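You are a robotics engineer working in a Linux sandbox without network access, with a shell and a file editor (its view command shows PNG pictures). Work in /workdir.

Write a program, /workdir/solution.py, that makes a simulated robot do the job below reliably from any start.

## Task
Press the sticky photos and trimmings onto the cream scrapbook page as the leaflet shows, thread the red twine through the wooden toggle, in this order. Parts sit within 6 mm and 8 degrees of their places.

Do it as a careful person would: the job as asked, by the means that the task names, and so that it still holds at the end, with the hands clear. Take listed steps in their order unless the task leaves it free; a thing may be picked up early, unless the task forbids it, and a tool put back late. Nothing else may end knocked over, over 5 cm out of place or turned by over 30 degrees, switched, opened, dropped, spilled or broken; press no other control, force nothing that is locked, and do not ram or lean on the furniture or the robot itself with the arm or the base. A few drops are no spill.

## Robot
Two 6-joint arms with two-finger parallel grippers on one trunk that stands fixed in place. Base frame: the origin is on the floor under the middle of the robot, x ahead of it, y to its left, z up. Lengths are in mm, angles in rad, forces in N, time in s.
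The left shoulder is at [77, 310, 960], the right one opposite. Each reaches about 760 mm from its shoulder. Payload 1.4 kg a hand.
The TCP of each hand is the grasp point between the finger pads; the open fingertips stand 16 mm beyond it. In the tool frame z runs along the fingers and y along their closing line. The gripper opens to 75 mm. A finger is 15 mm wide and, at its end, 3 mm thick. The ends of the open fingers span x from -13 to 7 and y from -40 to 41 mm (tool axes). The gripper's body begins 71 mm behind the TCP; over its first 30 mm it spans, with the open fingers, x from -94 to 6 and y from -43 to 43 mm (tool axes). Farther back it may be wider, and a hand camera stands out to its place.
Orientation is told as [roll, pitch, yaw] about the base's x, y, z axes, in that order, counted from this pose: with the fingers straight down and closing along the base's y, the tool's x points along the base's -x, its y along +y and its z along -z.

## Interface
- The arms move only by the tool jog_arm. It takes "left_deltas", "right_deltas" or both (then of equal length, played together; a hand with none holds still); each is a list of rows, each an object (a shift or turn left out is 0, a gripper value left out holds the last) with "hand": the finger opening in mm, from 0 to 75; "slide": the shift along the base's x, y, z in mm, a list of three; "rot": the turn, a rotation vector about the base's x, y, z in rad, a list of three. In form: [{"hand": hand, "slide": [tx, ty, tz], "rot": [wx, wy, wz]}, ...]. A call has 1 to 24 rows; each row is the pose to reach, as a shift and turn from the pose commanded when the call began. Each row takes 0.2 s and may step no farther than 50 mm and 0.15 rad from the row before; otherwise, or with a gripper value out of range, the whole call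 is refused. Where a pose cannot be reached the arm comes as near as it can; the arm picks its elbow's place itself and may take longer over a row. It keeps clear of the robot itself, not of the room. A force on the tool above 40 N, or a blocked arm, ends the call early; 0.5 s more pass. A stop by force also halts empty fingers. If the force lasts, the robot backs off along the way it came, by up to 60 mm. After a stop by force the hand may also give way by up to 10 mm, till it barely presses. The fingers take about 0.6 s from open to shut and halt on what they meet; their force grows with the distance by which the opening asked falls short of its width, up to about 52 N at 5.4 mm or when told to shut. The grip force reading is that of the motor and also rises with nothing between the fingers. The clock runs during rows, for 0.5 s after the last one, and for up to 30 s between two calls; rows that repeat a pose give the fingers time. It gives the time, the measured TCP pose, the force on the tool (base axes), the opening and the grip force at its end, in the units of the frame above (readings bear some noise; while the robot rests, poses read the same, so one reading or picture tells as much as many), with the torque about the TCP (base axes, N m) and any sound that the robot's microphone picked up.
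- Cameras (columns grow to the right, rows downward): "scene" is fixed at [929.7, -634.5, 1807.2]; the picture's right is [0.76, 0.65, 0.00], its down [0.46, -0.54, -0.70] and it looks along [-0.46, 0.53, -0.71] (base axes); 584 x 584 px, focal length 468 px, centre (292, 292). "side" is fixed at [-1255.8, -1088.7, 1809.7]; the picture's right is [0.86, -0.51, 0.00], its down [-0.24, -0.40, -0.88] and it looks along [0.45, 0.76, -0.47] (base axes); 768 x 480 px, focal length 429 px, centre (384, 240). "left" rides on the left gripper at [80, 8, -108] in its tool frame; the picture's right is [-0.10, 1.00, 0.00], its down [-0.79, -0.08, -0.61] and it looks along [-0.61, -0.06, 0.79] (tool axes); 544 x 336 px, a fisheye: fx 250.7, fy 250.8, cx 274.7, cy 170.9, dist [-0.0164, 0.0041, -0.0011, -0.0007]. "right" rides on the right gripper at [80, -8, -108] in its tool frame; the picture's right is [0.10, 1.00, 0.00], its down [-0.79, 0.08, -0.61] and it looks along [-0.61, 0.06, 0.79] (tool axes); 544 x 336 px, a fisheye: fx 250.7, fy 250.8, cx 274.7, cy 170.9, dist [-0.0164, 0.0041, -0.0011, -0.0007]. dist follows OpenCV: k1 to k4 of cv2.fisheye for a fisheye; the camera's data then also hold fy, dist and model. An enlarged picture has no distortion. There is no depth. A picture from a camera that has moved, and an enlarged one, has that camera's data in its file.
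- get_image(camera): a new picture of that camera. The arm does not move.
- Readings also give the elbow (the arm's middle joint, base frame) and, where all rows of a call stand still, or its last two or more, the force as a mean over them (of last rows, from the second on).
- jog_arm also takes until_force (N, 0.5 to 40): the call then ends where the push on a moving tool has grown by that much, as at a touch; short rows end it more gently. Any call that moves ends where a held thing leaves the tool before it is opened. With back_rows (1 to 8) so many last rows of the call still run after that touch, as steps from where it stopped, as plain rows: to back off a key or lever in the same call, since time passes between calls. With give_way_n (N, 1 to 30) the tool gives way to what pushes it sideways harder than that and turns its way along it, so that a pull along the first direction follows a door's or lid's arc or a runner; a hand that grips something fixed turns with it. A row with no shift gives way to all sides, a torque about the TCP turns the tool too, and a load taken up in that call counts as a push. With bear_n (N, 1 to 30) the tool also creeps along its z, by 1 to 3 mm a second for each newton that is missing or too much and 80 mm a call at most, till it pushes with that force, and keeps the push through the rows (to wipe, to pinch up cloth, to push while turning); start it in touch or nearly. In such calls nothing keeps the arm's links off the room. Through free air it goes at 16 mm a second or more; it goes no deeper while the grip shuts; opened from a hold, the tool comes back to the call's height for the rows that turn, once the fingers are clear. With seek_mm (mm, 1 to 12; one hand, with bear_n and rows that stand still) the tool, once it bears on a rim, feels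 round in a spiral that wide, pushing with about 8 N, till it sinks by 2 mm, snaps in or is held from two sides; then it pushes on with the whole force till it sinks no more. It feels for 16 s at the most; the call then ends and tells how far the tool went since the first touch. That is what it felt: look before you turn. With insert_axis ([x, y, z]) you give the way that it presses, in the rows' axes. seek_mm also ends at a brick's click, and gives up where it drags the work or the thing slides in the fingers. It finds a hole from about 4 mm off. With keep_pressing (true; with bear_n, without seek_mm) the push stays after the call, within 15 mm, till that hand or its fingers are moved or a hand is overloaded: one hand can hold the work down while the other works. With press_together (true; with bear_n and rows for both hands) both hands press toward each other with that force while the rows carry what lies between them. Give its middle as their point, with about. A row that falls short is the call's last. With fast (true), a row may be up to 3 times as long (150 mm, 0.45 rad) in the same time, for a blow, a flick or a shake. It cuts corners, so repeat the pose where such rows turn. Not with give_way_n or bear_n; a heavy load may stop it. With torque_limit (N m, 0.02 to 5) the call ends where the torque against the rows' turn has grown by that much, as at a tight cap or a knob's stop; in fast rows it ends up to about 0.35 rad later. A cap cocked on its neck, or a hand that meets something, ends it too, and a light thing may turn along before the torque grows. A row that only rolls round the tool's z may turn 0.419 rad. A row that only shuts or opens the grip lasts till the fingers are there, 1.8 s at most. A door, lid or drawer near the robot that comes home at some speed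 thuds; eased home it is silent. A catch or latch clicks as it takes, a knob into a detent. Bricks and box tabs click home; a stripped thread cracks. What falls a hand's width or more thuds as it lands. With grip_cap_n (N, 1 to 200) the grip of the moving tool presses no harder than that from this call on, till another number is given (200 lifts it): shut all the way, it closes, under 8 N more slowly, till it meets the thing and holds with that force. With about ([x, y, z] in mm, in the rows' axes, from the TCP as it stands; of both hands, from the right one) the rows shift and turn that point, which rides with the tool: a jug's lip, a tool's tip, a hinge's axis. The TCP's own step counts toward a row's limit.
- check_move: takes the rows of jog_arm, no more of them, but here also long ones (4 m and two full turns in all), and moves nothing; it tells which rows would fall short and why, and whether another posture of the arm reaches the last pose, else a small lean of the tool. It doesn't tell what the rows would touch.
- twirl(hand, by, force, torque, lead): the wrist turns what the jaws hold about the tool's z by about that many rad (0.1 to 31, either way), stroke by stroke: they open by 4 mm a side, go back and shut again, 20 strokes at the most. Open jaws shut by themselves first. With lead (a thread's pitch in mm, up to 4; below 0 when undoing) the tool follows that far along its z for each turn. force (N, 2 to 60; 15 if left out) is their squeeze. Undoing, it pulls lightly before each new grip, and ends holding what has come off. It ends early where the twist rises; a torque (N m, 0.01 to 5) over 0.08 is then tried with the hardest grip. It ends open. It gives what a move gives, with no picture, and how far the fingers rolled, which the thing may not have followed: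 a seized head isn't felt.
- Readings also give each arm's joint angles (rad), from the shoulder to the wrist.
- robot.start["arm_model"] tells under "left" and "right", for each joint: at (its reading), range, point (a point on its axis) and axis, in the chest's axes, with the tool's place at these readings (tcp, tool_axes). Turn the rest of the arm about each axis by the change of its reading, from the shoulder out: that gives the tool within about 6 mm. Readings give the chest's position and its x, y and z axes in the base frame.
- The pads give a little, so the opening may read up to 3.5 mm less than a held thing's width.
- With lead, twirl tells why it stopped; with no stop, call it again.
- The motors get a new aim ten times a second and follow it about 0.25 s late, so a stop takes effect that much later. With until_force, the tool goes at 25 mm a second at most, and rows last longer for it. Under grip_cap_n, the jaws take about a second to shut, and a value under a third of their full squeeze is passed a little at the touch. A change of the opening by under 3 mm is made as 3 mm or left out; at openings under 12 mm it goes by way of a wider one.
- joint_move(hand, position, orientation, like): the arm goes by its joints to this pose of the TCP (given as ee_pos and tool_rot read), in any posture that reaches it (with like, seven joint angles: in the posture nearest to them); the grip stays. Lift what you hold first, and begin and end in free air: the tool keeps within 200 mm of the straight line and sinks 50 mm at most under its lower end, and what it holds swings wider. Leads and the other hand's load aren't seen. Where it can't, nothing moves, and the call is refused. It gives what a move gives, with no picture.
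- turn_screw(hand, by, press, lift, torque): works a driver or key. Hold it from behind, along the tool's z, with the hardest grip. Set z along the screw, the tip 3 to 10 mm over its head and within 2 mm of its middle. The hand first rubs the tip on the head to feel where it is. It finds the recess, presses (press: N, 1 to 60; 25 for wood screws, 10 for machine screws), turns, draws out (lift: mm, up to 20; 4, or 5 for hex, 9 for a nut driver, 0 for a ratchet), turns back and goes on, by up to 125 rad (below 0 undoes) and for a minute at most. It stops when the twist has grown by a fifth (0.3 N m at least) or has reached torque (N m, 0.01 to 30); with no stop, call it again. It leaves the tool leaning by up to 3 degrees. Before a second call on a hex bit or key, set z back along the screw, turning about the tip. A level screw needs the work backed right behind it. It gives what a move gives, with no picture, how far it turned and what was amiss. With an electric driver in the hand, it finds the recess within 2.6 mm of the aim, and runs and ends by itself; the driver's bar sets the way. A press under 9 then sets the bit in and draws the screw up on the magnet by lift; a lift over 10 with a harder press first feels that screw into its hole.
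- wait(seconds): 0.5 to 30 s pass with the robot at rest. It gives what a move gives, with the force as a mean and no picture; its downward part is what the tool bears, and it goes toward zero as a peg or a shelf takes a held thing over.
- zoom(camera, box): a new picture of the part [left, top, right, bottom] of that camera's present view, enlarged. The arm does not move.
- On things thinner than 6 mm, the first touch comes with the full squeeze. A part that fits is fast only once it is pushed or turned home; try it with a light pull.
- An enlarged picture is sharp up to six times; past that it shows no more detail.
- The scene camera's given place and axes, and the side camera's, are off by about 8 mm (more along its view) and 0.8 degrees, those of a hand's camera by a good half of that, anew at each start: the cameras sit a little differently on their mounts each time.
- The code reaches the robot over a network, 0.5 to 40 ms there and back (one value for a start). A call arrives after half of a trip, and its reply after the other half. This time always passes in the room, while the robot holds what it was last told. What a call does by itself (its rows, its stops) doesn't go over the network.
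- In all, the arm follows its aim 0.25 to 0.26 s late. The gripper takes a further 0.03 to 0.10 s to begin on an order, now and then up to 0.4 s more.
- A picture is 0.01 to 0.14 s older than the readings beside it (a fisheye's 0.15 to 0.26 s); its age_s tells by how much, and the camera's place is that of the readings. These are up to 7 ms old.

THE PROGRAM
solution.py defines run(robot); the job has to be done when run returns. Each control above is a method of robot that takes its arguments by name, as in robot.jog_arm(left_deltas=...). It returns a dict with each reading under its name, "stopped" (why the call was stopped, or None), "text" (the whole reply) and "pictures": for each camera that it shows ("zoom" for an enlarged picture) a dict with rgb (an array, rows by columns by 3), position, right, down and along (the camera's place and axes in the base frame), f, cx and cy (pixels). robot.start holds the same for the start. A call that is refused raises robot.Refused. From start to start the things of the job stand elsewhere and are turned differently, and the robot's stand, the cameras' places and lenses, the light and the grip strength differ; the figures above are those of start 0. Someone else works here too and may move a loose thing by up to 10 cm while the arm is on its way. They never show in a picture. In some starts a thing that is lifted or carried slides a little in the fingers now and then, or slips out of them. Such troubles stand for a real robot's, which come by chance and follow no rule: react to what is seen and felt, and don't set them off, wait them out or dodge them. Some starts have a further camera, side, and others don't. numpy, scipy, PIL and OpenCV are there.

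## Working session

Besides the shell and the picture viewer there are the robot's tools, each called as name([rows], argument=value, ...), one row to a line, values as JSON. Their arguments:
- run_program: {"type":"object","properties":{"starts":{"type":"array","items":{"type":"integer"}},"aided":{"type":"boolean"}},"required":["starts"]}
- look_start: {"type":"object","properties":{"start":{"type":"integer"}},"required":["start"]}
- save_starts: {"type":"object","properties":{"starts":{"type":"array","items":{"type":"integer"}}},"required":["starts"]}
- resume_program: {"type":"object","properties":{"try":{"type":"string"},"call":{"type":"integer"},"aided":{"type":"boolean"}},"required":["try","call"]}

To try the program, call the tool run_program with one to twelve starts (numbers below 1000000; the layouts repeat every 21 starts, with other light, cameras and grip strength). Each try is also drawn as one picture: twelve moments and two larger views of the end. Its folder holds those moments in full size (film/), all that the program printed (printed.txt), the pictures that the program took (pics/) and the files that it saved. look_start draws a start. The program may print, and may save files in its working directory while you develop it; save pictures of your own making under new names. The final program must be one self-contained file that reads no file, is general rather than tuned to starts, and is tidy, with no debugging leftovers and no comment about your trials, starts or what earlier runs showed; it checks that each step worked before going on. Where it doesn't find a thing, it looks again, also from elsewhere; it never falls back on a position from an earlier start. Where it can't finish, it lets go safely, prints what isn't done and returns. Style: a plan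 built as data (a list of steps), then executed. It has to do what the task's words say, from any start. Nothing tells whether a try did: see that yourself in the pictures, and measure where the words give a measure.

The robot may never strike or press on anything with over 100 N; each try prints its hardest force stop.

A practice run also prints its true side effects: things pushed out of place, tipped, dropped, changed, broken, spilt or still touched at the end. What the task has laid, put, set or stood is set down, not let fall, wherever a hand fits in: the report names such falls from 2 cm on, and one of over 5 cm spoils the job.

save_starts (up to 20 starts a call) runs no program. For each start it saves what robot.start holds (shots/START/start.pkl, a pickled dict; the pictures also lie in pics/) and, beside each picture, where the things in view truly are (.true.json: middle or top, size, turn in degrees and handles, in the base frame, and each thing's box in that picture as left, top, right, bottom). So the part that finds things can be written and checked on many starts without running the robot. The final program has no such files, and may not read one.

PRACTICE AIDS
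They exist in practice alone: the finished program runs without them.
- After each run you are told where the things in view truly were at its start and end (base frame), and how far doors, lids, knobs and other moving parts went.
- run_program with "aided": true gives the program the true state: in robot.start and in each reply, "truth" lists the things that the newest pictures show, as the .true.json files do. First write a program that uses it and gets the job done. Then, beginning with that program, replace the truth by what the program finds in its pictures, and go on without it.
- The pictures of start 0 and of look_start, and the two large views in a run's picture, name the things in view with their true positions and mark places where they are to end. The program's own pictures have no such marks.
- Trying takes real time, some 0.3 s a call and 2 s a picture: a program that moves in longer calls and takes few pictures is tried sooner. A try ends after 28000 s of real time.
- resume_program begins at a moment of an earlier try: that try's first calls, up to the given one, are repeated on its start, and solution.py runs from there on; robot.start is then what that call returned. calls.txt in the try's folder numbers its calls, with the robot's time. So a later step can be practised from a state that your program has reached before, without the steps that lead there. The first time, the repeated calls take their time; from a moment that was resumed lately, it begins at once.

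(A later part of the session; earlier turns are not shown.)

```bash
cd /workdir && cat src/e_arm.py
```

```text
# ---------------------------------------------------------------- arms

# A hand's own frame is at the middle of the fingers' flat ends: x away from the camera, y along the
# closing line, z back along the fingers.
FINGERS_DOWN = np.diag([-1.0, 1.0, -1.0])
HAND_IN_TOOL = frame(FINGERS_DOWN, (2, 0, 16))
END_HALF = 5.0                                                 # half the length of a finger's flat end
CAMERA_HOUSING = np.array([(x, y, z) for x, z in ((-124, 103), (-95, 100)) for y in (-30, -10, 10, 30)])
BEAM_X, BEAM_Z = 143, 840                                      # front and top of the robot's beam, base frame
FRICTION = np.array([1.5, 15, 6, 4, 5, 4.0]) * 1e-3            # rad by which each joint trails its command
STIFFNESS = np.array([80, 80, 80, 40, 10, 10]) * 1e3           # N mm per rad
SMALLEST_STEP = np.array([0.5, 1, 1, 2, 3, 4]) * 1e-3
HOVER_Z, GRIP_N = 42.0, 10
WORKING_JOINTS = np.array([0, 1, 1, 1, np.pi / 2, 0])


class Linkage:
    """The kinematics of an arm in the base frame, from the robot's own description."""

    def __init__(self, start, side):
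        model = start["arm_model"][side]
        chest = frame(np.array(start["chest axes"]).T, start["chest position"])
        moving = [i for i, (low, high) in enumerate(model["range"]) if high > low]
        self.zero, self.limits = np.array(model["at"])[moving], np.array(model["range"])[moving]
        self.points = apply(chest, model["point"])[moving]
        self.axes = unit(np.array(model["axis"])[moving] @ chest[:3, :3].T)
        tool = chest @ frame(np.array(model["tool_axes"]).T, model["tcp"])
        self.hand = frame(Rotation.from_matrix(tool[:3, :3]).as_matrix(), tool[:3, 3]) @ HAND_IN_TOOL
        self.wrist = self.points[5] + self.axes[5] * (self.axes[5] @ (self.points[4] - self.points[5]))

    def forward(self, joints):
        """The hand's pose and its Jacobian."""
        rotation, shift, points, axes = np.eye(3), np.zeros(3), [], []
        for axis, point, angle in zip(self.axes, self.points, joints - self.zero):
            points.append(rotation @ point + shift)
            axes.append(rotation @ axis)
            rotation = rotation @ turn(axis * angle)
            shift = points[-1] - rotation @ point
        pose = frame(rotation, shift) @ self.hand
        return pose, np.vstack([np.cross(axes, pose[:3, 3] - points).T, np.transpose(axes)])

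    def inverse(self, pose):
        """The joints for a pose, elbow up, and the reach to spare (below zero if it falls short)."""
        (base, shoulder, elbow, knuckle), (upright, hinge, _, _, tilt, roll) = self.points[:4], self.axes
        moved = pose @ inv(self.hand)
        swing = angle_about(upright, self.wrist - base, apply(moved, self.wrist) - base)
        back = turn(-swing * upright)
        wrist, rotation = base + back @ (apply(moved, self.wrist) - base), back @ moved[:3, :3]
        lean = np.arcsin(np.clip([hinge @ rotation @ roll, hinge @ roll], -1, 1))
        sideways = (lean[0] - lean[1]) * np.sign(np.cross(tilt, roll) @ hinge)
        pitch = angle_about(hinge, turn(sideways * tilt) @ roll, rotation @ roll)
        spin = angle_about(roll, tilt, (turn(pitch * hinge) @ turn(sideways * tilt)).T @ rotation @ tilt)
        span = wrist - turn(pitch * hinge) @ (self.wrist - knuckle) - shoulder
        upper, fore = elbow - shoulder, knuckle - elbow
        cosine = (span @ span - upper @ upper - fore @ fore) / (2 * norm(upper) * norm(fore))
        bend = np.arccos(np.clip(cosine, -1, 1)) - angle_about(hinge, upper, fore)
        lift = angle_about(hinge, upper + turn(bend * hinge) @ fore, span)
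        joints = self.zero + [swing, lift, bend, pitch - lift - bend, sideways, spin]
        middle = self.limits.mean(1)
        return middle + wrap(joints - middle, 2 * np.pi), norm(upper) + norm(fore) - norm(span)


class Arm:
    """Moves a hand in the board frame, and learns from each picture how its readings err."""

    # Spreads of the errors: joint zeros, sag, joint gains, the hand, the board, and a local remainder.
    LOCAL = np.array([1.2] * 3 + [0.004] * 3)
    SPREADS = np.r_[[0.025] * 5, 0.05, [0.02] * 4, [0.006] * 6, [1.5] * 3, [0.01] * 3,
                    15, 15, 15, 0.003, 0.003, 0.025, LOCAL]

    def __init__(self, robot, side):
        self.robot, self.side = robot, side
        self.linkage = Linkage(robot.start, side)
        self.board = np.eye(4)
        self.errors, self.doubt = np.zeros(len(self.SPREADS)), np.diag(self.SPREADS ** 2)
        self.droop, self.resting, self.parked = np.zeros(6), True, False
        self.load, self.gripped = None, 0.0    # points of what it has taken, in the hand's frame, and its width
        self.read(robot.start)
        self.command, self.aim = self.reading, self.joints
        self.overview = View(robot.start["pictures"][side])
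        self.camera, self.tint = inv(self.reading) @ self.overview.told, np.zeros(2)

    def read(self, reply):
        rotation = Rotation.from_euler("xyz", reply[f"{self.side}_tool_rot"]).as_matrix() @ FINGERS_DOWN
        self.reading = frame(rotation, reply[f"{self.side}_ee_pos"]) @ HAND_IN_TOOL
        self.joints = self.linkage.inverse(self.reading)[0]
        self.opening = reply[f"{self.side}_gripper_width"]
        self.force = np.array(reply.get(f"{self.side}_mean force", reply[f"{self.side}_wrist_force"]))

    # -- where the hand truly is

    def error_model(self, joints):
        """The hand's pose by the readings, and how each error would move it."""
        pose, jacobian = self.linkage.forward(joints)
        pose, spin = inv(self.board) @ pose, np.kron(np.eye(2), self.board[:3, :3].T)
        jacobian = spin @ jacobian
        load = -(jacobian[2] + np.cross(jacobian[3:].T, pose[:3, :3] @ (30, 0, 80))[:, 2]) / 400
        board = np.eye(6)
        board[:3, 3:] = np.cross(np.eye(3), pose[:3, 3]).T
        return pose, np.hstack([jacobian, (jacobian * load)[:, 1:5], jacobian * (joints - WORKING_JOINTS),
                                np.kron(np.eye(2), pose[:3, :3]), board, np.eye(6)])

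    @property
    def pose(self):
        pose, model = self.error_model(self.joints)
        return nudged(pose, model @ self.errors)

    def solve(self, pose):
        """The joint readings at which the hand truly has a pose, and the reach to spare."""
        joints, spare = self.linkage.inverse(self.board @ pose)
        for _ in range(2):
            joints, spare = self.linkage.inverse(self.board @ nudged(pose, -self.error_model(joints)[1] @ self.errors))
        low, high = self.linkage.limits.T
        return joints, min(spare, 100 * (joints - low).min(), 100 * (high - joints).min())

    def reaches(self, pose, spare=14):
        x, _, z = apply(self.board @ pose, CAMERA_HOUSING).T
        return np.maximum(x - BEAM_X, z - BEAM_Z).min() > 12 and self.solve(pose)[1] > spare

    def works_at(self, pose, spare=14):
        """Whether it reaches a pose, and the hovering height above that."""
        return self.reaches(pose, spare) and self.reaches(at_level(pose, HOVER_Z), spare / 2)

    def bearing(self, point):
        """The direction of a point from the shoulder, in degrees."""
        x, y, _ = point - apply(inv(self.board), self.linkage.points[0])
        return np.degrees(np.arctan2(y, x))

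    def distance(self, point):
        return norm((point - apply(inv(self.board), self.linkage.points[0]))[:2])

    def picture(self, around=None):
        """A picture from where the hand is believed to be, enlarged around some points if given."""
        self.settle()
        if around is None:
            view = View(self.robot.get_image(camera=self.side)["pictures"][self.side])
        else:
            self.overview.pose = self.pose @ self.camera
            view = View(self.robot.zoom(camera=self.side, box=self.overview.box(around))["pictures"]["zoom"])
        view.pose, view.tint = self.pose @ self.camera, self.tint
        self.hide_fingers(view)
        return view

    def hide_fingers(self, view):
        half = self.opening / 2
        for side in (1, -1):
            corners = [(-7, -1, -1), (-7, 5, -1), (7, -1, -1), (7, 5, -1), (-9, 9, 15), (22, -1, 15), (-9, -1, 15),
                       (-9, 32, 65), (-9, -1, 65), (60, -1, 65), (60, 32, 65)]
            view.hide(apply(self.pose, [(x, side * (half + y), z) for x, y, z in corners]))
        view.hide(apply(self.pose, [(x, y, z) for x in (-5, 90) for y in (-75, 75) for z in (72, 120)]))

    def look(self, covers=()):
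        """Takes a picture and corrects the belief about the hand's pose by the marks that nothing covers."""
        view = self.picture()
        fingers = view.hidden.copy()
        for corners in covers:
            view.hide(corners)
        believed, model = self.pose, self.error_model(self.joints)[1]
        lever = np.eye(6)
        lever[:3, 3:] = np.cross(np.eye(3), view.pose[:3, 3] - believed[:3, 3]).T
        spread = lever @ (model @ self.doubt @ model.T + np.diag(self.LOCAL ** 2)) @ lever.T
        fine = ((1, 5), (2, 3), (2, 2))
        coarse = [((0, 50), (0, 25), (0, 12), (1, 10)) + fine, ((0, 25), (1, 14), (1, 8)) + fine]
        searches = coarse if np.trace(spread[:3, :3]) > 150 else [fine, ((0, 14), (1, 8)) + fine]
        best = max((fit_camera(view, view.pose, view.pose, spread, stages) for stages in searches), key=itemgetter(0))
        if best[0] < 1.35:
            wide = spread + spread_of(8, 1)
            slips = [shifted(best[2], (x, y, 0)) for x, y in ((10, 0), (-10, 0), (0, 10), (0, -10))]
            others = [fit_camera(view, pose, view.pose, wide, fine[1:]) for pose in slips]
            other = max(others + [fit_camera(view, view.pose, view.pose, wide, coarse[1])], key=itemgetter(0))
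            best = other if other[0] > best[0] + 0.3 else best
        score, met, camera, information = best
        view.located = met > 40 and score > 0.7
        if view.located:
            noise = inv(lever.T @ information @ lever + np.diag(0.01 / self.LOCAL ** 2)) * 0.5
            surprise = gap(camera @ inv(self.camera), believed)
            gain = self.doubt @ model.T @ inv(model @ self.doubt @ model.T + noise)
            self.errors = self.errors + gain @ surprise
            self.doubt = self.doubt - gain @ model @ self.doubt
            view.pose = self.pose @ self.camera
            view.measure_tint()
        view.hidden, self.tint = fingers, view.tint
        return view

    def find_fingertips(self):
        """Places the camera on the hand by where the fingertips show at two openings; False if they do not."""
        rows, values = [np.array([[0, 0, 0, 1.0]])], [[1.65]]
        for opening in (30, 75):
            self.grip(opening)
            view = self.picture(apply(self.pose, [(-END_HALF, y, 0) for y in (-55, 55)]))
            for side in (1, -1):
                corner = np.array([-END_HALF, side * self.opening / 2, 0])
                ray = fingertip_ray(view, view.pixels(corner + (0, side * 1.65, 0), self.camera))
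                if ray is None:
                    return False
                off_ray = np.eye(3) - np.outer(self.camera[:3, :3] @ ray, self.camera[:3, :3] @ ray)
                rows.append(np.c_[off_ray, -side * off_ray[:, 1]])
                values.append(off_ray @ corner)
        rows, values = np.vstack(rows), np.hstack(values)
        answer = np.linalg.lstsq(rows, values, rcond=None)[0]
        if np.abs(rows @ answer - values).max() > 0.8 or norm(answer[:3] - self.camera[:3, 3]) > 20:
            return False
        self.camera = frame(self.camera[:3, :3], answer[:3])
        return True

    # -- moving

    def jog(self, aims, opening=None, **options):
        """Commands the joints to each aim in turn; False if the robot ended that early."""
        poses, before = [self.command], self.reading
        for aim in aims:
            last, change = poses[-1], gap(self.linkage.forward(aim)[0], poses[-1])
            count = 1 + int(max(norm(change[:3]) / 45, norm(change[3:]) / 0.14))
            poses += [nudged(last, change * (k + 1) / count) for k in range(count)]
        complete = True
        while complete and len(poses) > 1:
            tools = [pose @ inv(HAND_IN_TOOL) for pose in poses[:25]]
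            rows = [{"slide": c[:3].tolist(), "rot": c[3:].tolist()} for c in (gap(t, tools[0]) for t in tools[1:])]
            if opening is not None:
                rows = [dict(row, hand=float(np.clip(opening, 0, 75))) for row in rows]
            reply = self.robot.jog_arm(**{f"{self.side}_deltas": rows}, **options)
            self.read(reply)
            complete = not reply["stopped"] and "out of reach" not in reply["text"]
            if complete:
                poses = poses[len(rows):]
            elif "now the measured one" in reply["text"]:
                poses = [self.reading]
            else:
                way = [nudged(a, gap(b, a) * k / 10) for a, b in zip(poses, poses[1:25]) for k in range(11)]
                poses = [min(way, key=lambda pose: norm(gap(pose, self.reading) * [1, 1, 1, 50, 50, 50]))]
        self.command, self.resting, self.parked = poses[0], False, False
        self.aim = self.linkage.inverse(self.command)[0]
        kept = np.exp(-0.03 - norm(gap(self.reading, before) * [1, 1, 1, 100, 100, 100]) / 150)
        fade = np.r_[np.ones(len(self.errors) - 6), [kept] * 6]
        self.errors, self.doubt = fade * self.errors, self.doubt * np.outer(fade, fade)
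        self.doubt[-6:, -6:] += np.diag((1 - kept ** 2) * self.LOCAL ** 2)
        return complete

    def follow(self, path, opening=None, learn=True):
        """Runs through joint positions with the command leading by as much as each joint trails."""
        aims, held = [], self.joints
        for joints in path:
            way = np.sign(joints - held) * (np.abs(joints - held) > SMALLEST_STEP)
            held = np.where(way, joints, held)
            aims.append(np.clip(held + way * FRICTION + self.droop, *self.linkage.limits.T))
        complete = self.jog([*aims, aims[-1]], opening)
        if complete and learn:
            self.settle()
            self.droop = np.clip(self.droop + 0.4 * way ** 2 * (held - self.joints), -0.03, 0.03)
        return complete

    def settle(self):
        for _ in range(6):
            if not self.resting:
                before = self.reading
                self.read(self.robot.wait(seconds=0.5))
                self.resting = norm(gap(self.reading, before)[:3]) < 0.4

    def line(self, pose, step):
        """Joint positions along the straight way to a pose."""
        start, end = (np.r_[p[:3, 3], angles(p)] for p in (self.pose, pose))
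        count = 1 + int(max(norm((end - start)[:3]) / step, norm((end - start)[3:]) / 6))
        way = np.linspace(start, end, count + 1)[1:]
        path, spare = zip(*(self.solve(frame(attitude(*stop[3:]), stop[:3])) for stop in way))
        if min(spare) < -8:
            raise Failed(f"the way is out of the {self.side} arm's reach")
        return path

    def move(self, pose, step=30.0, within=None, opening=None, learn=True):
        """Goes straight to a pose, and corrects what is left till it is within a distance of it."""
        complete = self.follow(self.line(pose, step), opening, learn)
        for _ in range(6 if within else 0):
            if not complete or norm(gap(pose, self.pose) * [1, 1, 1, 30, 30, 30]) < within:
                break
            complete = self.follow(self.line(pose, step))
        return complete

    def grip(self, opening, **options):
        """Works the fingers with each joint commanded to where it stands, so that the hand does not creep."""
        self.settle()
        return self.jog([np.clip(self.joints + self.droop, *self.linkage.limits.T)] * 4, opening, **options)

    def shut(self, load=None):
        self.grip(0, grip_cap_n=GRIP_N)
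        self.load, self.gripped = load, self.opening

    @property
    def holds(self):
        return self.load is not None and self.opening > self.gripped / 2 - 2

    def release(self):
        self.load = None
        self.grip(self.opening + 12)

    def push(self, force):
        """Bears on what the hand touches with a force (N, board axes)."""
        torque = (self.board[:3, :3] @ force) @ self.linkage.forward(self.joints)[1][:3]
        lead = torque / STIFFNESS + np.tanh(torque / 200) * FRICTION + self.droop
        shares = (0.25, 0.5, 0.75, 1, 1, 1, 1, 1)
        return self.jog([self.aim + share * (self.joints + lead - self.aim) for share in shares])

    def vantage(self, point, distance, above=0.0):
        """A pose from which the camera has a point some degrees off the fingertips, on their open side."""
        sight = attitude(pitch=-above) @ unit(-self.camera[:3, 3])
        for pitch in range(0, 46, 5):
            for swing in (0, 15, -15):
                rotation = attitude(self.bearing(point) + swing, pitch)
                pose = frame(rotation, point - rotation @ (distance * sight + self.camera[:3, 3]))
                if pose[2, 3] > 45 and self.reaches(pose):
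                    return pose
        return None

    def park(self):
        point = self.linkage.points[0] * [1, 1, 0] + (220, 130 if self.side == "left" else -130, 960)
        if not self.parked:
            self.rise()
            self.move(inv(self.board) @ frame(point=point), step=40, learn=False)
        self.parked = True

    def rise(self, z=HOVER_Z):
        if self.pose[2, 3] < z - 4:
            self.move(at_level(self.pose, z), step=12, learn=False)

    def travel(self, pose, opening=None):
        """Goes over everything that lies about to a pose at hovering height or above."""
        self.rise()
        if not self.move(pose, opening=opening):
            raise Failed(f"the {self.side} arm was stopped on its way")
```

```bash
cd /workdir && cat src/g_job.py src/i_run.py
```

```text
# ---------------------------------------------------------------- the work on the page

PRESS_N = 15
GOOD, FAIR = (3.2, 4.0), (4.5, 6.0)    # mm and degrees off a place: the aim, and the limit


class Bench:
    """The robot, what it knows of the things on the table, and what it does with the parts."""

    def __init__(self, robot):
        self.robot = robot
        self.arms = [Arm(robot, side) for side in ("left", "right")]
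        self.scene = View(robot.start["pictures"]["scene"])
        self.where = {}    # the pose in which each part was last seen
        self.blocks = []

    def terrain(self, without=None):
        parts = [part.corners(pose, 3) for part, pose in self.where.items() if part is not without]
        return Terrain(self.blocks + parts)

    def look(self, arm, held=None):
        """A picture in which the hand's place is fixed; held is a part in that hand with its pose there."""
        arm.settle()
        poses = {**self.where, **({held[0]: arm.pose @ held[1]} if held else {})}
        return arm.look([part.corners(pose, 3) for part, pose in poses.items()])

    def use(self, arm):
        """Clears the way for one arm."""
        for other in self.arms:
            if other is not arm:
                other.park()
        return arm

    def let_go(self, arm):
        """Sets down what a hand holds, right where it is, and lifts the hand clear."""
        if arm.holds:
            points = apply(arm.pose, arm.load)
            drop = (points[:, 2] - self.terrain().under(points)).min()
            with suppress(Failed):
                arm.move(shifted(arm.pose, -max(drop, 0) * UP), step=6)
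        if arm.load is not None:
            arm.release()
        with suppress(Failed):
            arm.rise()

    # -- looking about

    def scene_view(self, around):
        view = View(self.robot.zoom(camera="scene", box=self.scene.box(around))["pictures"]["zoom"])
        view.pose, view.tint = self.scene.pose, self.scene.tint
        return view

    def find_page(self):
        """Finds the board with the scene camera, or else with any other."""
        self.use(None)
        for camera in sorted(self.robot.start["pictures"], key=lambda camera: camera != "scene"):
            view = View(self.robot.get_image(camera=camera)["pictures"][camera])
            board = search_board(view)
            if board is not None:
                box = view.box(apply(board, at_height(rectangle(200, 200), 0)))
                view = View(self.robot.zoom(camera=camera, box=box)["pictures"]["zoom"])
                board = fit_board(view, board)
            if board is not None:
                view.measure_tint()
                self.scene.pose, self.scene.tint = view.pose @ inv(view.told) @ self.scene.told, view.tint
                for arm in self.arms:
                    arm.board = board
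                return
        raise Failed("the page is not in sight")

    def calibrate(self, arm):
        """Finds a hand's fingertips in its camera, and the hand over the page."""
        for x, y, distance in ((0, 0, 270), (-30, 30, 250), (-30, -30, 290)):
            pose = arm.vantage(np.array([x, y, PAGE_Z]), distance)
            if pose is not None:
                self.use(arm).travel(pose)
                if arm.find_fingertips() and self.look(arm).located:
                    return
        raise Failed(f"the {arm.side} hand's camera does not make out its fingertips and the page")

    def hand_over(self, point, distance):
        """Brings the nearer hand's camera to a distance from a point; gives that arm, or None if neither reaches."""
        for arm in sorted(self.arms, key=lambda arm: arm.distance(point)):
            pose = arm.vantage(point, distance, 12)
            if pose is not None:
                self.use(arm).travel(pose, 75)
                return arm
        return None

    def views_about(self, near=None):
        """Pictures of the table, each with the middle of what it shows; first from over a point if one is given."""
        def by_hand(x, y):
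            arm = self.hand_over(np.array([x, y, 0.0]), 300)
            if arm is not None:
                yield self.look(arm), (x, y)

        if near is not None:
            yield from by_hand(*near[:2])
        self.use(None)
        for y in (290, -290, 0):
            yield self.scene_view(at_height(rectangle(200, 230) + (0, y), 0)), (0, y)
        for y in (300, -300, 0, 480, -480):
            for x in (-60, 60):
                yield from by_hand(x, y)

    def locate(self, parts, near=None):
        """Looks for parts all over the table, from one place after another, till each has been seen."""
        found = {}
        for view, middle in self.views_about(near):
            for part in parts:
                last = heading(self.where.get(part, part.target))
                sure, pose = spot_part(view, part, middle, 260, last)
                if sure > found.get(part, 1.15):
                    found[part], self.where[part] = sure, pose
            parts = [part for part in parts if found.get(part, 0) < 1.4]
            if not parts:
                return
        if any(part not in found for part in parts):
            raise Failed("not found: " + ", ".join(part.name for part in parts if part not in found))

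    def find_parts(self):
        self.locate(PARTS)
        for part, pose in self.where.items():
            if floor_at(pose[:3, 3]) == 0:
                self.where[part] = lying(*pose[:2, 3], REST_Z, heading(pose))
                self.blocks.append(part.block(pose))

    def inspect(self, arm, part):
        """Measures where a part lies from where a hand is; False if it does not show."""
        last = self.where[part]
        _, pose = spot_part(self.look(arm), part, last[:2, 3], 140, heading(last))
        if pose is not None:
            terrain = self.terrain(part)
            below = terrain.under(pose[None, :3, 3])[0]
            supports = {below, terrain.highest(part, pose, -4), below or REST_Z}
            pose = resting_pose(arm.picture(part.corners(pose, 12)), part, pose, supports)
        if pose is not None:
            self.where[part] = pose
        return pose is not None

    def look_closely(self, part):
        arm = self.hand_over(self.where[part][:3, 3], 210)
        return arm is not None and self.inspect(arm, part)

    def search(self, part, near):
        """Finds a part that has gone astray."""
        self.locate([part], near)
        self.look_closely(part)

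    def keep_track(self, arm, part):
        """Measures where a part lies, and searches for it if it has gone; False in that case."""
        seen = self.inspect(arm, part)
        if not seen:
            self.search(part, self.where[part][:3, 3])
        return seen

    # -- moving parts

    def pick(self, part, carry):
        """Takes a part off its support; False if it was not where it was expected or was not caught."""
        arm, expected = self.use(carry.arm), self.where[part]
        arm.travel(at_level(expected @ carry.hand, HOVER_Z + min(0, expected[2, 3])), carry.opening)
        if not self.keep_track(arm, part) or norm(gap(self.where[part], expected) * [1, 1, 0.5, 20, 20, 50]) > 8:
            return False
        hand = self.where[part] @ carry.hand
        if not (arm.reaches(hand, 2) and self.terrain(part).admits(shifted(hand, UP), carry.opening - 4)):
            return False
        if not (arm.move(shifted(hand, 10 * UP), within=2.5) and arm.move(hand, step=6, within=1.8)):
            return False
        arm.shut(part.corners(inv(carry.hand)))
        return abs(arm.opening - carry.width) < 3.5

    def set_down(self, part, carry):
        """Carries the part in the fingers to its target and lets go there; False if it was lost on the way."""
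        arm, terrain, start = carry.arm, self.terrain(part), self.where[part]
        grip = inv(arm.pose) @ start
        grip = shifted(grip, (0, -(grip @ carry.hand)[1, 3], 0))    # the fingers have centred it
        level = max(terrain.highest(part, start, 10, carry.target), REST_Z) + 12
        aim = touchdown(part, carry.target, attitude(pitch=carry.lean), inv(grip), carry.width)
        lifted = arm.move(shifted(arm.pose, (level - start[2, 3]) * UP), step=12, learn=False)
        if not (lifted and arm.holds and arm.move(shifted(aim, (level - carry.target[2, 3]) * UP), step=20)):
            return False
        for height in (5, 3):
            self.look(arm, (part, grip))
            pose = held_pose(arm.picture(part.corners(arm.pose @ grip, 12)), part, arm.pose @ grip, arm.pose[:3, 1])
            if pose is None or not arm.holds:
                return False
            grip = inv(arm.pose) @ pose
            aim = next(self.landings(part, carry, inv(grip), terrain), aim)
            arm.move(shifted(aim, height * UP), step=10, within=1.5)
        arm.move(shifted(aim, -0.8 * UP), step=3, learn=False)
        arm.release()
        self.where[part] = carry.target
        return True

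    @staticmethod
    def landings(part, carry, hand, terrain):
        """Poses of the hand for setting a part down that may have tipped in the grip, the most level first."""
        tipped = carry.hand[:3, :3] @ hand[:3, :3].T
        tipped = Rotation.from_matrix(attitude(-heading(tipped)) @ tipped).as_rotvec()
        for share in (0, 0.5, 1):
            aim = touchdown(part, carry.target, attitude(pitch=carry.lean) @ turn(share * tipped), hand, carry.width)
            if carry.arm.works_at(aim, 3) and terrain.admits(aim, carry.width):
                yield aim

    def place(self, part):
        """Brings a part to its place."""
        for attempt in range(9):
            if part.sits(self.where[part], GOOD if attempt < 5 else FAIR):
                return
            carry = choose_route(self.arms, self.terrain(part), part, self.where[part])
            if carry is None:
                break
            picked = self.pick(part, carry)
            delivered = picked and self.set_down(part, carry)
            self.let_go(carry.arm)
            if picked and not (delivered and self.inspect(carry.arm, part)):
                self.search(part, carry.arm.pose[:3, 3])
        if not part.sits(self.where[part], FAIR):
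            self.search(part, self.where[part][:3, 3])
            raise Failed("no hand brings it to its place")

    def press(self, part):
        """Presses a part onto the page with the shut fingertips; False if they did not bear on it."""
        arms = sorted(self.arms, key=lambda arm: arm.parked)
        arm, hand = choose_touch(arms, self.terrain(), apply(self.where[part], part.height * UP))
        self.use(arm).travel(at_level(hand, HOVER_Z), 0)
        self.look(arm)
        if arm.opening > 3:
            arm.shut()
        arm.move(shifted(hand, 5 * UP), step=12, within=2)
        arm.move(shifted(hand, -UP), step=3, learn=False)
        arm.push(-PRESS_N * UP)
        borne = -8 < arm.pose[2, 3] - hand[2, 3] < 3 and arm.force[2] > PRESS_N / 3
        arm.rise()
        return self.keep_track(arm, part) and borne

    def stick(self, part):
        """Brings a part to its place, presses it on, and sees that it has stayed there."""
        for _ in range(3):
            if not part.sits(self.where[part], FAIR):
                self.place(part)
            if self.press(part) and part.sits(self.where[part], FAIR):
                return
        raise Failed(f"the {part.name} does not stay in its place")

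    def review(self):
        """Looks over the whole page with the hands clear, and puts right what has left its place."""
        self.use(None)
        view = self.scene_view(at_height(rectangle(*PAGE_HALF), PAGE_Z))
        for part in PARTS:
            pose = resting_pose(view, part, self.where[part], {part.place[2]})
            if pose is None or not part.sits(pose, FAIR):
                if not self.look_closely(part):
                    self.search(part, self.where[part][:3, 3])
                if not part.sits(self.where[part], FAIR):
                    self.stick(part)


# ---------------------------------------------------------------- the plan

TRIES = 3    # how often a step may fail before the job is given up


@dataclass(frozen=True, eq=False)
class Step:
    """An action that checks its own result, and raises if it did not work."""
    aim: str
    action: Callable
    arguments: tuple = ()
    back: int = 0    # how many steps before it have to be done again if it fails


def build_plan(bench):
    threader = Threader(bench)
    return [
        Step("find the page", bench.find_page),
        Step("find the parts", bench.find_parts),
        *(Step(f"gauge the {arm.side} hand", bench.calibrate, (arm,)) for arm in reversed(bench.arms)),
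        *(Step(f"press the {part.name} onto the page", bench.stick, (part,)) for part in PARTS),
        Step("check the page before threading", bench.review),
        Step("take the twine", threader.take),
        Step("put the twine's tip through the toggle", threader.pass_through, back=1),
        Step("feed the twine through the toggle", threader.feed, back=2),
        Step("check the finished page", bench.review),
        Step("check the twine", threader.feed, back=4),
        Step("take the hands away", bench.use, (None,)),
    ]


def run(robot):
    bench = Bench(robot)
    plan, failures, index = build_plan(bench), Counter(), 0
    while index < len(plan):
        step = plan[index]
        try:
            step.action(*step.arguments)
            index += 1
        except Exception as trouble:    # whatever it was, nothing may stay in the hands
            print(f"Could not {step.aim}: {trouble}")
            for arm in bench.arms:
                bench.let_go(arm)
            failures[step] += 1
            if failures[step] == TRIES:
                with suppress(Failed):
                    bench.use(None)
                print("Not done:", "; ".join(step.aim for step in plan[index:]))
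                return
            index -= step.back
    print("The page is finished and the twine is threaded.")
```

```bash
cd /workdir && cat src/h_twine.py
```

```text
# ---------------------------------------------------------------- the twine

FREE_END = 42     # how far from its tip the twine is held
THROUGH = 36      # how much of it has to show between the toggle and the page's printed frame
STROKES = 4       # how often at least it is pushed on once its tip is through
TWINE_JAWS, CARRY_Z = 16, 38
TOGGLE_HALF = TOGGLE.outline[0, 0]


def point_on(line, length):
    """The point of a line so far from its tip, going straight on beyond its ends."""
    index = int(np.clip(length, 0, len(line) - 1))
    return line[index] + (length - index) * way_of(line, index)


def way_of(line, index):
    """The direction in which a line runs from its tip inward, about an index."""
    first = int(np.clip(index - 6, 0, max(0, len(line) - 13)))
    return unit(line[min(first + 12, len(line) - 1)] - line[first])


def compass(way):
    return np.degrees(np.arctan2(way[1], way[0]))


class Threader:
    """Puts the twine through the toggle: one hand holds it, tip toward its own camera, and the other watches."""

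    def __init__(self, bench):
        self.bench = bench
        self.arm, self.watcher = bench.arms
        self.end = None    # the twine from its tip to near the fingers, in the frame of the hand that holds it
        self.strokes = 0

    @property
    def hole(self):
        """The middle of the toggle's hole; the twine goes in against its x axis."""
        toggle = self.bench.where[TOGGLE]
        return lying(*apply(toggle, HOLE), wrap(heading(toggle), 180))

    def without_red(self, view, margin):
        """Hides the page's red frame and the red parts in a picture."""
        for part, pose in self.bench.where.items():
            if redness(np.array(part.colour)) > 0.3:
                view.hide(part.corners(pose, margin))
        inner, outer = (at_height(rectangle(*np.add(PAGE_HALF, out)), PAGE_Z) for out in (-9 - margin, 14 + margin))
        for side in range(4):
            view.hide(np.vstack([inner[[side - 1, side]], outer[[side - 1, side]]]))
        return view

    # -- finding and taking it

    def survey(self, point, distance, half):
        """The red strands about a point, the longest first, and the picture that shows them."""
        point = np.array([*point[:2], floor_at(np.asarray(point)) + 5])
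        arm = self.bench.hand_over(point, distance)
        if arm is None:
            return [], None
        self.bench.look(arm)
        view = self.without_red(arm.picture(point + at_height(half * circle(1, 8), 0)), 3)
        return [line for line in strands(view, lying(*point), half, 8) if len(line) > 30], view

    def find_ends(self):
        """Stretches of the twine that run from one of its tips inward, roughly."""
        places = [(x, y) for y in (480, -480, 290, -290, 0) for x in (70, -70)]
        for place in places if self.end is None else [self.arm.pose[:2, 3]] + places:
            lines, _ = self.survey(place, 300, 130)
            if lines:
                low, high = lines[0].min(0), lines[0].max(0)
                lines, view = self.survey((low + high) / 2, 240, 40 + max(60, (high - low).max() / 2))
                ends = [line[::step][:FREE_END + 12] for line in lines if len(line) > 65 for step in (1, -1)]
                yield from sorted((end for end in ends if view.clear(view.pixels(point_on(end, -10)))), key=self.detour)

    def detour(self, end):
        """How much turning and carrying it takes to bring an end of the twine to the toggle."""
        return abs(compass(end[-1] - end[0])) + 0.5 * norm(end[0] - self.hole[:3, 3])

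    def pinch_pose(self, arm, line, length, least_pitch):
        """The most upright pose in which a hand has a point of the twine between its fingertips, or None."""
        terrain, yaw = self.bench.terrain(), compass(way_of(line, length))
        for pitch in range(least_pitch, 36, 5):
            hand = terrain.cleared(frame(attitude(yaw, pitch), point_on(line, length) - 5 * UP), TWINE_JAWS, -0.5)
            if arm.works_at(hand):
                return hand
        return None

    def measure(self, arm, hand, expected):
        """A stretch of the twine where it lies, from two pictures taken left and right of a pose."""
        views = []
        for side in (30, -30):
            self.bench.use(arm).travel(shifted(hand, 45 * UP + side * hand[:3, 1]), 75)
            self.bench.look(arm)
            views.append(self.without_red(arm.picture(np.vstack([expected + 18, expected - 18])), 1.5))
        return twine_end(views, expected)

    def pinch(self, arm, hand):
        arm.move(shifted(hand, 28 * UP), opening=TWINE_JAWS)
        self.bench.look(arm)
        arm.move(shifted(hand, 10 * UP), step=10, within=2)
        arm.move(hand, step=5, within=2)
        arm.shut(finger_ends(0))

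    def take(self):
        """Pinches the twine behind one of its tips."""
        for end in self.find_ends():
            arms = sorted(self.bench.arms, key=lambda arm: arm.distance(end.mean(0)))
            hand = self.pinch_pose(arms[0], end, FREE_END, 15)
            end = None if hand is None else self.measure(arms[0], hand, end)
            hand = None if end is None or len(end) < FREE_END - 8 else self.pinch_pose(arms[0], end, FREE_END, 15)
            if hand is not None:
                self.arm, self.watcher = arms
                self.pinch(self.arm, hand)
                self.end, self.strokes = apply(inv(self.arm.pose), end[:FREE_END - 8]), 0
                return
        raise Failed("no end of the twine is in sight and in reach")

    # -- bringing it into the hole

    def pose_for(self, rotation, depth):
        """The pose of the hand at which the twine's tip is so deep in the hole (so far before it, if negative)."""
        mouth = apply(self.hole, (TOGGLE_HALF - min(depth, 0), 0, 0.3))
        return frame(rotation, mouth - rotation @ point_on(self.end, max(depth, 0)))

    def best_attitude(self):
        """The attitude of the hand that lines the twine's end up with the hole best, as far as the arm reaches."""
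        axis, way, terrain = self.hole[:3, 0], way_of(self.end, 0), self.bench.terrain()
        options = [attitude(*turns) for turns in product(range(-45, 46, 5), range(0, 31, 5), range(-30, 31, 10))]
        options.sort(key=lambda rotation: norm(rotation @ way - axis) + 0.2 * abs(rotation[2, 1])
                     + 0.2 * norm(rotation - self.arm.pose[:3, :3]) / np.sqrt(2))
        for rotation in options:
            far, near, deep = (self.pose_for(rotation, depth) for depth in (-24, -4, 24))
            if terrain.admits(shifted(near, -2 * UP), 4):
                if all(self.arm.reaches(pose, 10) for pose in (far, at_level(far, CARRY_Z), near, deep)):
                    return rotation
        raise Failed("no hand brings the twine to the toggle")

    def carry(self):
        arm = self.arm
        arm.move(at_level(arm.pose, CARRY_Z), step=8, learn=False)
        hand = self.bench.terrain().cleared(self.pose_for(self.best_attitude(), -24), 4, 8)
        arm.move(at_level(hand, CARRY_Z), step=12)
        arm.move(hand, step=6)

    def post_watcher(self, pitch, least):
        """Has the other hand look along the toggle from the side and some way off; False if it does not reach."""
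        watcher, hole = self.watcher, self.hole
        side = 1 if watcher.side == "right" else -1
        for yaw, distance in product((90, 80, 70, 60), (least, least + 30)):
            rotation, camera = attitude(heading(hole) + side * yaw, pitch), watcher.camera[:3, 3]
            pose = frame(rotation, hole[:3, 3] + rotation @ (distance * unit(camera) - camera))
            if watcher.reaches(pose):
                watcher.rise()
                return watcher.move(pose, opening=75) and self.bench.look(watcher).located
        return False

    def sight(self, expected):
        """The twine near an expected stretch by the toggle, as both hands see it; None if it does not show."""
        bench = self.bench
        bench.look(self.arm)
        around = np.vstack([expected + 10, expected - 10, TOGGLE.corners(bench.where[TOGGLE], 4)])
        views = [arm.picture(around) for arm in (self.arm, self.watcher)]
        flat = spread_of((2, 2, 0.05), (0.05, 0.05, 3))
        toggle, share = fit_part(views[0], views[0].likeness(TOGGLE.colour), TOGGLE, bench.where[TOGGLE], flat)
        if share > 0.5:
            bench.where[TOGGLE] = toggle
        return twine_end([self.without_red(view, 1.5) for view in views], expected)

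    def see_end(self):
        """Measures the twine's free end anew; False if no twine is seen to run into the fingers."""
        line = self.sight(apply(self.arm.pose, self.end))
        if line is None or len(line) < 15:
            return False
        line, pads = apply(inv(self.arm.pose), line), np.outer(range(13), UP)
        miss = norm(np.cross(pads - line[-1], way_of(line, len(line))), axis=1)
        if miss.min() > 9:
            return False
        line = np.vstack([line, pads[miss.argmin()]])
        run = np.r_[0, np.cumsum(norm(np.diff(line, axis=0), axis=1))][:, None]
        powers, trust = np.array([0, 1, 3]), np.clip(run / 6, 0.1, 1)
        curve = np.linalg.lstsq(trust * run ** powers, trust * line, rcond=None)[0]
        self.end = np.arange(run[-1, 0] - 8)[:, None] ** powers @ curve
        return True

    def advance(self, rotation, depths, clearance):
        terrain = self.bench.terrain()
        for depth in depths:
            self.arm.move(terrain.cleared(self.pose_for(rotation, depth), 4, clearance), step=2.5)

    def line_up(self, rotation):
        """Brings the tip to the hole's mouth; False if the twine does not show. The joints settle well only if
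        they go on the same way, so it corrects while it advances, and backs off if that was not enough."""
        for allowed in (1.2, 1.2, 1.5, 1.5, 2):
            self.advance(rotation, (-18, -13, -9), 1)
            if not self.see_end():
                return False
            self.advance(rotation, (-5.5, -2.5), 1)
            miss = gap(self.pose_for(self.arm.pose[:3, :3], -2.5), self.arm.pose)[:3]
            if norm(miss @ self.hole[:3, 1:3]) < allowed:
                break
        return True

    def insert(self):
        """Pushes the tip into the hole; False if it does not come out on the far side."""
        rotation = self.best_attitude()
        if not self.line_up(rotation):
            return False
        deepest = int(norm(self.end[0])) - 14
        self.advance(rotation, (3, 10, deepest), 2)
        line = self.sight(apply(self.arm.pose, self.end[:int(deepest - 2 * TOGGLE_HALF)]))
        if line is None:
            return False
        line = apply(inv(self.hole), line)
        return line[0, 0] < -12 and norm(point_on(line, -TOGGLE_HALF - line[0, 0])[1:]) < 5.5

    def pass_through(self):
        """Carries the twine to the toggle, and lets go of it once its tip is seen on the far side."""
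        self.carry()
        for pitch, distance in ((16, 400), (22, 450), (9, 390)):
            if self.post_watcher(pitch, distance) and self.see_end():
                if self.insert():
                    self.arm.release()
                    self.arm.rise()
                    return
                self.advance(self.arm.pose[:3, :3], (-18,), 1)
        raise Failed("the twine's tip does not go through the toggle")

    # -- feeding it through

    def leaving(self, lines, side):
        """Of some lines, the longest that leaves the toggle on one side, from there on."""
        hole = self.hole @ lying(0, 0, -8)
        start = apply(hole, (side * 8, 0, 0))
        runs = [line[norm(line - start, axis=1).argmin():] for strand in lines for line in (strand, strand[::-1])]
        runs = [run for run in runs
                if len(run) > 6 and norm(run[0] - start) < 11 and side * way_of(run, 0) @ hole[:3, 0] > 0.4]
        return resampled(np.vstack([apply(hole, (side * TOGGLE_HALF, 0, 0)), max(runs, key=len)[3:]])) if runs else []

    def both_sides(self, arm):
        """The twine on the near side of the toggle and on the far side, each from the toggle outward."""
        hole = self.hole
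        poses = (hole @ frame(attitude(0, pitch, roll), (10, 0, 50))
                 for pitch in range(0, 31, 5) for roll in (0, 15, -15))
        for pose in islice((pose for pose in poses if arm.reaches(pose, 6)), 3):
            self.bench.use(arm).travel(pose, 75)
            self.bench.look(arm)
            view = self.without_red(arm.picture(apply(hole, at_height(rectangle(70, 40), -8))), 1.5)
            lines = strands(view, hole @ lying(0, 0, -8), 90, 6)
            near, far = self.leaving(lines, 1), self.leaving(lines, -1)
            if len(near) > 20 and len(far):
                return near, far
        raise Failed("the twine does not run through the toggle")

    def feed(self):
        """Pushes the twine on through the toggle, stroke by stroke."""
        arm = min(self.bench.arms, key=lambda arm: arm.distance(self.hole[:3, 3]))
        while True:
            near, far = self.both_sides(arm)
            if self.strokes >= STROKES and len(far) >= THROUGH:
                return
            near[:, 2] = PAGE_Z + TWINE_RADIUS
            options = (self.pinch_pose(arm, near, length, 5) for length in range(36, 23, -2))
            hand = next((hand for hand in options if hand is not None and hand[2, 3] < PAGE_Z + 2), None)
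            if hand is None or self.strokes > STROKES + 3:
                raise Failed("the twine cannot be pushed on through the toggle")
            self.pinch(arm, hand)
            level = frame(attitude(-heading(hand)) @ hand[:3, :3])
            arm.move(self.hole @ shifted(level, (TOGGLE_HALF + 12 + 0.3 * slope(hand), 0, -5)), step=3)
            arm.release()
            self.strokes += 1
```

```bash
cd /workdir && cat dev/spy.py && cat dev/show.py && cat dev/x7.py && cat dev/mk.py && cat dev/full.py && cat dev/t35.py
```

```text
import pickle,time,traceback,functools
LOG=[]; CALLS=[]; TRUTH={}; STATE={}
np.set_printoptions(precision=1,suppress=True,linewidth=190)
class Spy:
    def __init__(s,robot):
        pickle.dump({k:v for k,v in robot.start.items() if k!='pictures'},open('start.pkl','wb')); s.r=robot; s.start=robot.start; s.Refused=robot.Refused; s.n=0; s.t=0
        s.note(robot.start); STATE['robot']=s
        if 'wooden toggle' in TRUTH: STATE['page']=np.array(TRUTH['wooden toggle']['centre'])+[75,-220,-18]
    def note(s,r):
        for t in r.get('truth',[]): TRUTH[t['name']]=t
    def __getattr__(s,k):
        f=getattr(s.r,k)
        def g(**kw):
            s.n+=1
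            t0=time.time(); r=f(**kw); r['real']=time.time()-t0; s.t=r.get('t',s.t); s.note(r)
            open('progress.txt','a').write('%d %s t=%s real=%.1f\n'%(s.n,k,r.get('t'),r['real']))
            CALLS.append((s.n,k,kw,{a:b for a,b in r.items() if a not in('pictures',)}))
            if r.get('stopped'): say('STOP',k,r['stopped'])
            if r.get('sound') or r.get('sounds'): say('SOUND',r.get('sound') or r.get('sounds'))
            return r
        return g
def say(*a):
    r=STATE['robot']; open('trace.txt','a').write('%4d %5.0f '%(r.n,r.t)+' '.join(str(x) for x in a)+'\n')
def tr(part):
    for k,t in TRUTH.items():
        if part.name in k and 'page' in STATE: return np.r_[np.array(t['centre'])-STATE['page'],wrap(t.get('yaw',0)+90),t.get('tilt',0)]
def p6(P): return None if P is None else np.r_[P[:3,3],heading(P),slope(P)]
def dump():
    pickle.dump(LOG,open('log.pkl','wb')); pickle.dump(CALLS,open('calls.pkl','wb'))
def keep(key,view,*extra):
    lens=dict(view.lens); lens['rgb']=cv2.imencode('.jpg',view.rgb,[1,95])[1]
    LOG.append((f"{STATE['robot'].n} {key}",lens,view.pose,np.packbits(view.hidden),view.tint,*extra))
def hook(owner,name,after):
    f=getattr(owner,name) if owner else globals()[name]
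    @functools.wraps(f)
    def g(*a,**k):
        r=f(*a,**k); after(r,*a,**k); return r
    setattr(owner,name,g) if owner else globals().__setitem__(name,g)
def bare(l): return dict({k:v for k,v in l.items() if k!='truth'},rgb=l['rgb'].shape)
def checkpoint(b,tag,extra=None):
    d=dict(extra=extra,blocks=b.blocks,where={p.name:P for p,P in b.where.items()},page=STATE.get('page'),scene=(bare(b.scene.lens),b.scene.pose,b.scene.tint),
           arms=[{k:v for k,v in vars(a).items() if k not in('robot','linkage','overview')} for a in b.arms],linkage=[vars(a.linkage) for a in b.arms],lens=[bare(a.overview.lens) for a in b.arms])
    pickle.dump(d,open(f"cp_{STATE['robot'].n}_{tag}.pkl",'wb'))
def restore(robot,blob):
    import base64,zlib
    d=pickle.loads(zlib.decompress(base64.b64decode(blob))); b=Bench.__new__(Bench); b.robot=robot; N={p.name:p for p in PARTS}
    b.where={N[k]:P for k,P in d['where'].items()}; STATE['page']=d['page']; STATE['extra']=d.get('extra'); b.blocks=d.get('blocks',[])
    def view(l): l=dict(l); l['rgb']=np.zeros(l['rgb'],np.uint8); return View(l)
    b.scene=view(d['scene'][0]); b.scene.pose,b.scene.tint=d['scene'][1:]; b.arms=[]
    for s,l,lens in zip(d['arms'],d['linkage'],d['lens']):
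        a=Arm.__new__(Arm); a.load,a.gripped=None,0; vars(a).update(s); a.robot=robot; a.linkage=Linkage.__new__(Linkage); vars(a.linkage).update(l); a.overview=view(lens); b.arms.append(a)
    return b
def _look(v,a,covers=()):
    if not v.located: say('NOT LOCATED',a.side,p6(a.pose)); keep('unlocated',v)
hook(Arm,'look',_look)
hook(None,'resting_pose',lambda r,v,p,g,s:(say('  rest',p.name,p6(r),'true',tr(p)),keep('rest '+p.name,v,p.name,r if r is not None else g)))
hook(None,'held_pose',lambda r,v,p,e,c:(say('  held',p.name,p6(r),'moved',None if r is None else gap(r,e)*[1,1,1,57,57,57],'true',tr(p)),keep('held '+p.name,v,p.name,r if r is not None else e)))
hook(None,'spot_part',lambda r,v,p,*a:(say('  spot',p.name,'%.2f'%r[0],p6(r[1])) if r[0]<1.4 and (r[1] is not None or a[1]<200) or a[1]>200 and r[1] is not None else None, keep('nospot '+p.name,v) if r[1] is None and a[1]<200 else None))
hook(None,'choose_route',lambda c,arms,T,p,P:say('route',p.name,c.arm.side,'hand',p6(c.hand),'to',p6(c.target),'lean',c.lean,c.opening-c.width) if c and not p.sits(P,GOOD) else say('route None',p.name) if not c else None)
hook(Bench,'pick',lambda r,b,p,c:say('  pick',r,'open',c.arm.opening,'miss',gap(c.arm.pose,b.where[p]@c.hand)[:3]))
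hook(Bench,'set_down',lambda r,b,p,c:say('  set',r,'open',c.arm.opening))
hook(Arm,'push',lambda r,a,f:say('  push',r,a.side,p6(a.pose),'F',a.force))
hook(Bench,'stick',lambda r,b,p:(say('DONE',p.name,'off',p6(b.where[p])-p6(p.target),'true',None if tr(p) is None else tr(p)-p6(p.target)),checkpoint(b,p.name.split()[-2])))
hook(Bench,'review',lambda r,b:(say('REVIEWED',[ (p.name.split()[-2],(tr(p)-p6(p.target))[[0,1,3,4]]) for p in PARTS if tr(p) is not None]),checkpoint(b,'review')))
hook(Threader,'take',lambda r,t:(say('took',t.arm.side,p6(t.arm.pose),t.end[[0,-1]].ravel(),tw()),checkpoint(t.bench,'took',t.end)))
hook(Threader,'pass_through',lambda r,t:checkpoint(t.bench,'in',t.end))
hook(Bench,'calibrate',lambda r,b,a:say('calibrated',a.side,a.camera[:3,3],a.tint*100))
def _end(r,views,e):
    say('  end',None if r is None else (len(r),r[[0,len(r)//2,-1]].ravel()),'exp',e[[0,-1]].ravel())
    for v in views: keep('end',v,None,r if r is not None else e)
hook(None,'twine_end',_end)
hook(None,'strands',lambda r,v,pl,h,n:(say('  strands',[len(x) for x in r],r[0][[0,-1]].ravel() if r else ''),keep('strands',v,None,np.vstack(r) if r else np.zeros((0,3)))) if n>4 else None)
def snap(b,a,key,around=None):
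    v=b.look(a); keep(key+' raw',v)
    if around is not None: v=a.picture(around); keep(key+' zoom',v)
    return v
def scene(b,key,c,h=70): keep(key+' scene',b.scene_view(np.asarray(c)+at_height(rectangle(h,h),0)))
def tw():
    t=TRUTH.get('red twine'); return None if t is None else (np.array(t['centre'])-STATE['page'],t['top_z']-STATE['page'][2],(np.array(t['corners'])-STATE['page'])[:,:2].ravel())
_fc=fit_camera
def fit_camera(*a):
    r=_fc(*a); STATE['scores']=STATE.get('scores',[])+[r[0]]; return r
def _look2(v,a,covers=()):
    s=STATE.pop('scores'); 
    if max(s)<1 or int(np.argmax(s[-4:])+len(s)-4)==int(np.argmax(s))>1 and max(s)>max(s[:2])+.1: say('  look',a.side,np.array(s)*100,p6(a.pose)); keep('weak look',v)
hook(Arm,'look',_look2)

def _see(r,t): say('  see',r,p6(t.arm.pose),'tip in hand',t.end[0],'way',way_of(t.end,0)*100,'tip in hole',apply(inv(t.hole)@t.arm.pose,t.end[0]))
hook(Threader,'see_end',_see)
hook(Threader,'best_attitude',lambda r,t:say('  att',Rotation.from_matrix(r).as_euler('ZYX',degrees=True)))

hook(Threader,'line_up',lambda r,t,a:say('  lined',r,apply(inv(t.hole)@t.arm.pose,t.end[0])))
hook(Threader,'insert',lambda r,t:say('  inserted',r,p6(t.arm.pose),tw(),tr(TOGGLE)))
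hook(Threader,'both_sides',lambda r,t,a:say('  sides',[len(x) for x in r],[x[[0,len(x)//2,-1],:2].ravel() for x in r if len(x)],tw(),tr(TOGGLE)))
hook(Threader,'pinch',lambda r,t,a,h:say('  pinch',p6(h),'got',p6(a.pose),a.opening,a.force))

_print=print
def print(*a):
    _print(*a); say('PRINT',*a)
    if str(a[0]).startswith('Could not'): say(traceback.format_exc())
_run=run
exec(open('dev/lib.py').read())
run,keys=sys.argv[1],sys.argv[2].split(','); size=int(sys.argv[3]) if len(sys.argv)>3 else 450; cols=int(sys.argv[4]) if len(sys.argv)>4 else 4
lo,hi=(int(x) for x in sys.argv[5].split('-')) if len(sys.argv)>5 else (0,99999)
ims=[]
for e in pickle.load(open(glob.glob(f'runs/{run}*/log.pkl' if '_' not in run else f'runs/{run}/log.pkl')[0],'rb')):
    if any(k in e[0] for k in keys) and lo<=int(e[0].split()[0])<=hi:
        v=logv(e); ex=[]
        if len(e)>6 and e[5] is None and len(e[6]): ex=[(e[6][::2],(0,255,0))]
        elif len(e)>6 and e[5] is not None: ex=[(NAMED[e[5]].corners(e[6]),(0,255,0))]
        im=overlay(v,size/v.rgb.shape[1],ex)
        if 'scene' in e[0]: im=np.ascontiguousarray(im[::-1,::-1])
        cv2.putText(im,e[0],(5,16),0,.55,(255,255,0),2); ims.append(im)
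save('pics/s.png',ims,cols)
def run(robot):
    robot=Spy(robot)
    global Bench,build_plan,PARTS
    b=restore(robot,BLOB); bp=build_plan
    if ONLY: PARTS=ONLY
    def plan(b):
        P=bp(b); i=[k for k,s in enumerate(P) if FROM in s.aim][0]; seen=set()
        t=P[-2].action.__self__; t.end=STATE['extra']
        def once(s):
            def f():
                if s in seen: s.action(*s.arguments)
                seen.add(s)
            return Step(s.aim,f,(),s.back)
        return [once(s) if k<i else s for k,s in enumerate(P)]
    Bench=lambda r:b; build_plan=plan
    try: _run(robot)
    except Exception: say(traceback.format_exc())
    finally: dump()
import sys,glob,base64,zlib
src=''.join(open(f).read() for f in sorted(glob.glob('/workdir/src/*.py')))+open('/workdir/dev/spy.py').read()
if len(sys.argv)>2:
    src+='\nBLOB=%r\n'%base64.b64encode(zlib.compress(open(glob.glob(sys.argv[2])[0],'rb').read())).decode()
src+=open(sys.argv[1]).read()
open('/workdir/solution.py','w').write(src); exec(compile(src,'solution.py','exec'),{'__name__':'__main__'}); print(len(src))
def run(robot):
    robot=Spy(robot)
    try: _run(robot)
    except Exception: say(traceback.format_exc())
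    finally: dump()
exec(open('dev/lib.py').read())
import base64,zlib
src=open('dev/spy.py').read(); STATE={}; exec(src[src.index('def restore'):src.index('def _look(')])
def load(p): 
    b=restore(None,base64.b64encode(zlib.compress(open(glob.glob(p)[0],'rb').read()))); b.blocks=[q.block(spot(q)) for q in PARTS]; return b
if __name__=='__main__':
  for run in('16','18','11','12','14'):
    b=load(f'runs/035_start{run}/cp_*yellow*'); T=b.terrain(HEART); print(run)
    for pitch in(25,30,35,38):
        s=np.sin(np.radians(pitch)); hand=lying(7,0,1)@frame(attitude(pitch=pitch),(3*s,0,5*s)); e=touchdown(HEART,HEART.target,np.eye(3),hand,41.6)
        h=apply(e,CAMERA_HOUSING); print('  ',pitch,'housing',(h[:,2]-T.under(h)).min().round(1),[(a.side,round(a.solve(e)[1]),round(a.solve(at_level(e,42))[1])) for a in b.arms])
```

```bash
cd /workdir && ls runs/037_start33 && grep -n "DONE\|STOP\|PRINT" runs/037_start33/trace.txt | cut -c1-220 | tail -60
```

```text
calls.pkl
calls.txt
cp_108_lighthouse.pkl
cp_157_pier.pkl
cp_214_wheel.pkl
cp_261_fair.pkl
cp_300_journaling.pkl
cp_347_yellow.pkl
cp_403_pink.pkl
cp_488_title.pkl
film
film.png
log.pkl
pics
printed.txt
progress.txt
solution.py
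start.pkl
trace.txt
30: 108   121 DONE lighthouse photo off [ 0.5  0.2  0.2 -0.1  0. ] true [0. 0. 4. 0. 0.]
40: 157   170 DONE pier photo off [ 1.5  0.5  0.2 -0.1  0.1] true [1. 0. 3. 0. 0.]
54: 214   233 DONE big wheel photo off [-1.4 -1.2  0.3 -0.2  0.1] true [-1. -1.  4. -0.  0.]
64: 261   283 DONE fair ticket off [-1.  -0.1  0.  -1.   0.1] true [-1. -1.  3. -1.  0.]
74: 300   326 DONE journaling tag off [-0.8  1.4  0.1  0.   0.1] true [-1.  1.  3.  0.  0.]
84: 347   372 DONE yellow star off [ 3.   0.2  0.2 -0.   0.1] true [5. 0. 3. 0. 0.]
94: 403   429 DONE pink heart off [ 1.2  0.8  0.  -0.5  0. ] true [1. 0. 3. 0. 0.]
103: 431   457 STOP jog_arm stopped in row 3 (right hand): the force on the tool passed its limit at 40 N (the readings are from after the stop); the commanded pose is now the measured one
114: 488   515 DONE title banner off [ 0.3 -0.2  0.  -0.   0.1] true [0. 0. 3. 0. 0.]
159: 641   733 PRINT Could not press the wooden toggle onto the page: no hand brings it to its place
206: 780   892 PRINT Could not press the wooden toggle onto the page: no hand brings it to its place
282: 973  1105 PRINT Could not press the wooden toggle onto the page: the wooden toggle does not stay in its place
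293: 974  1108 PRINT Not done: press the wooden toggle onto the page; press the blue button onto the page; press the green button onto the page; check the page before threading; take the twine; put the twine's tip throug
```

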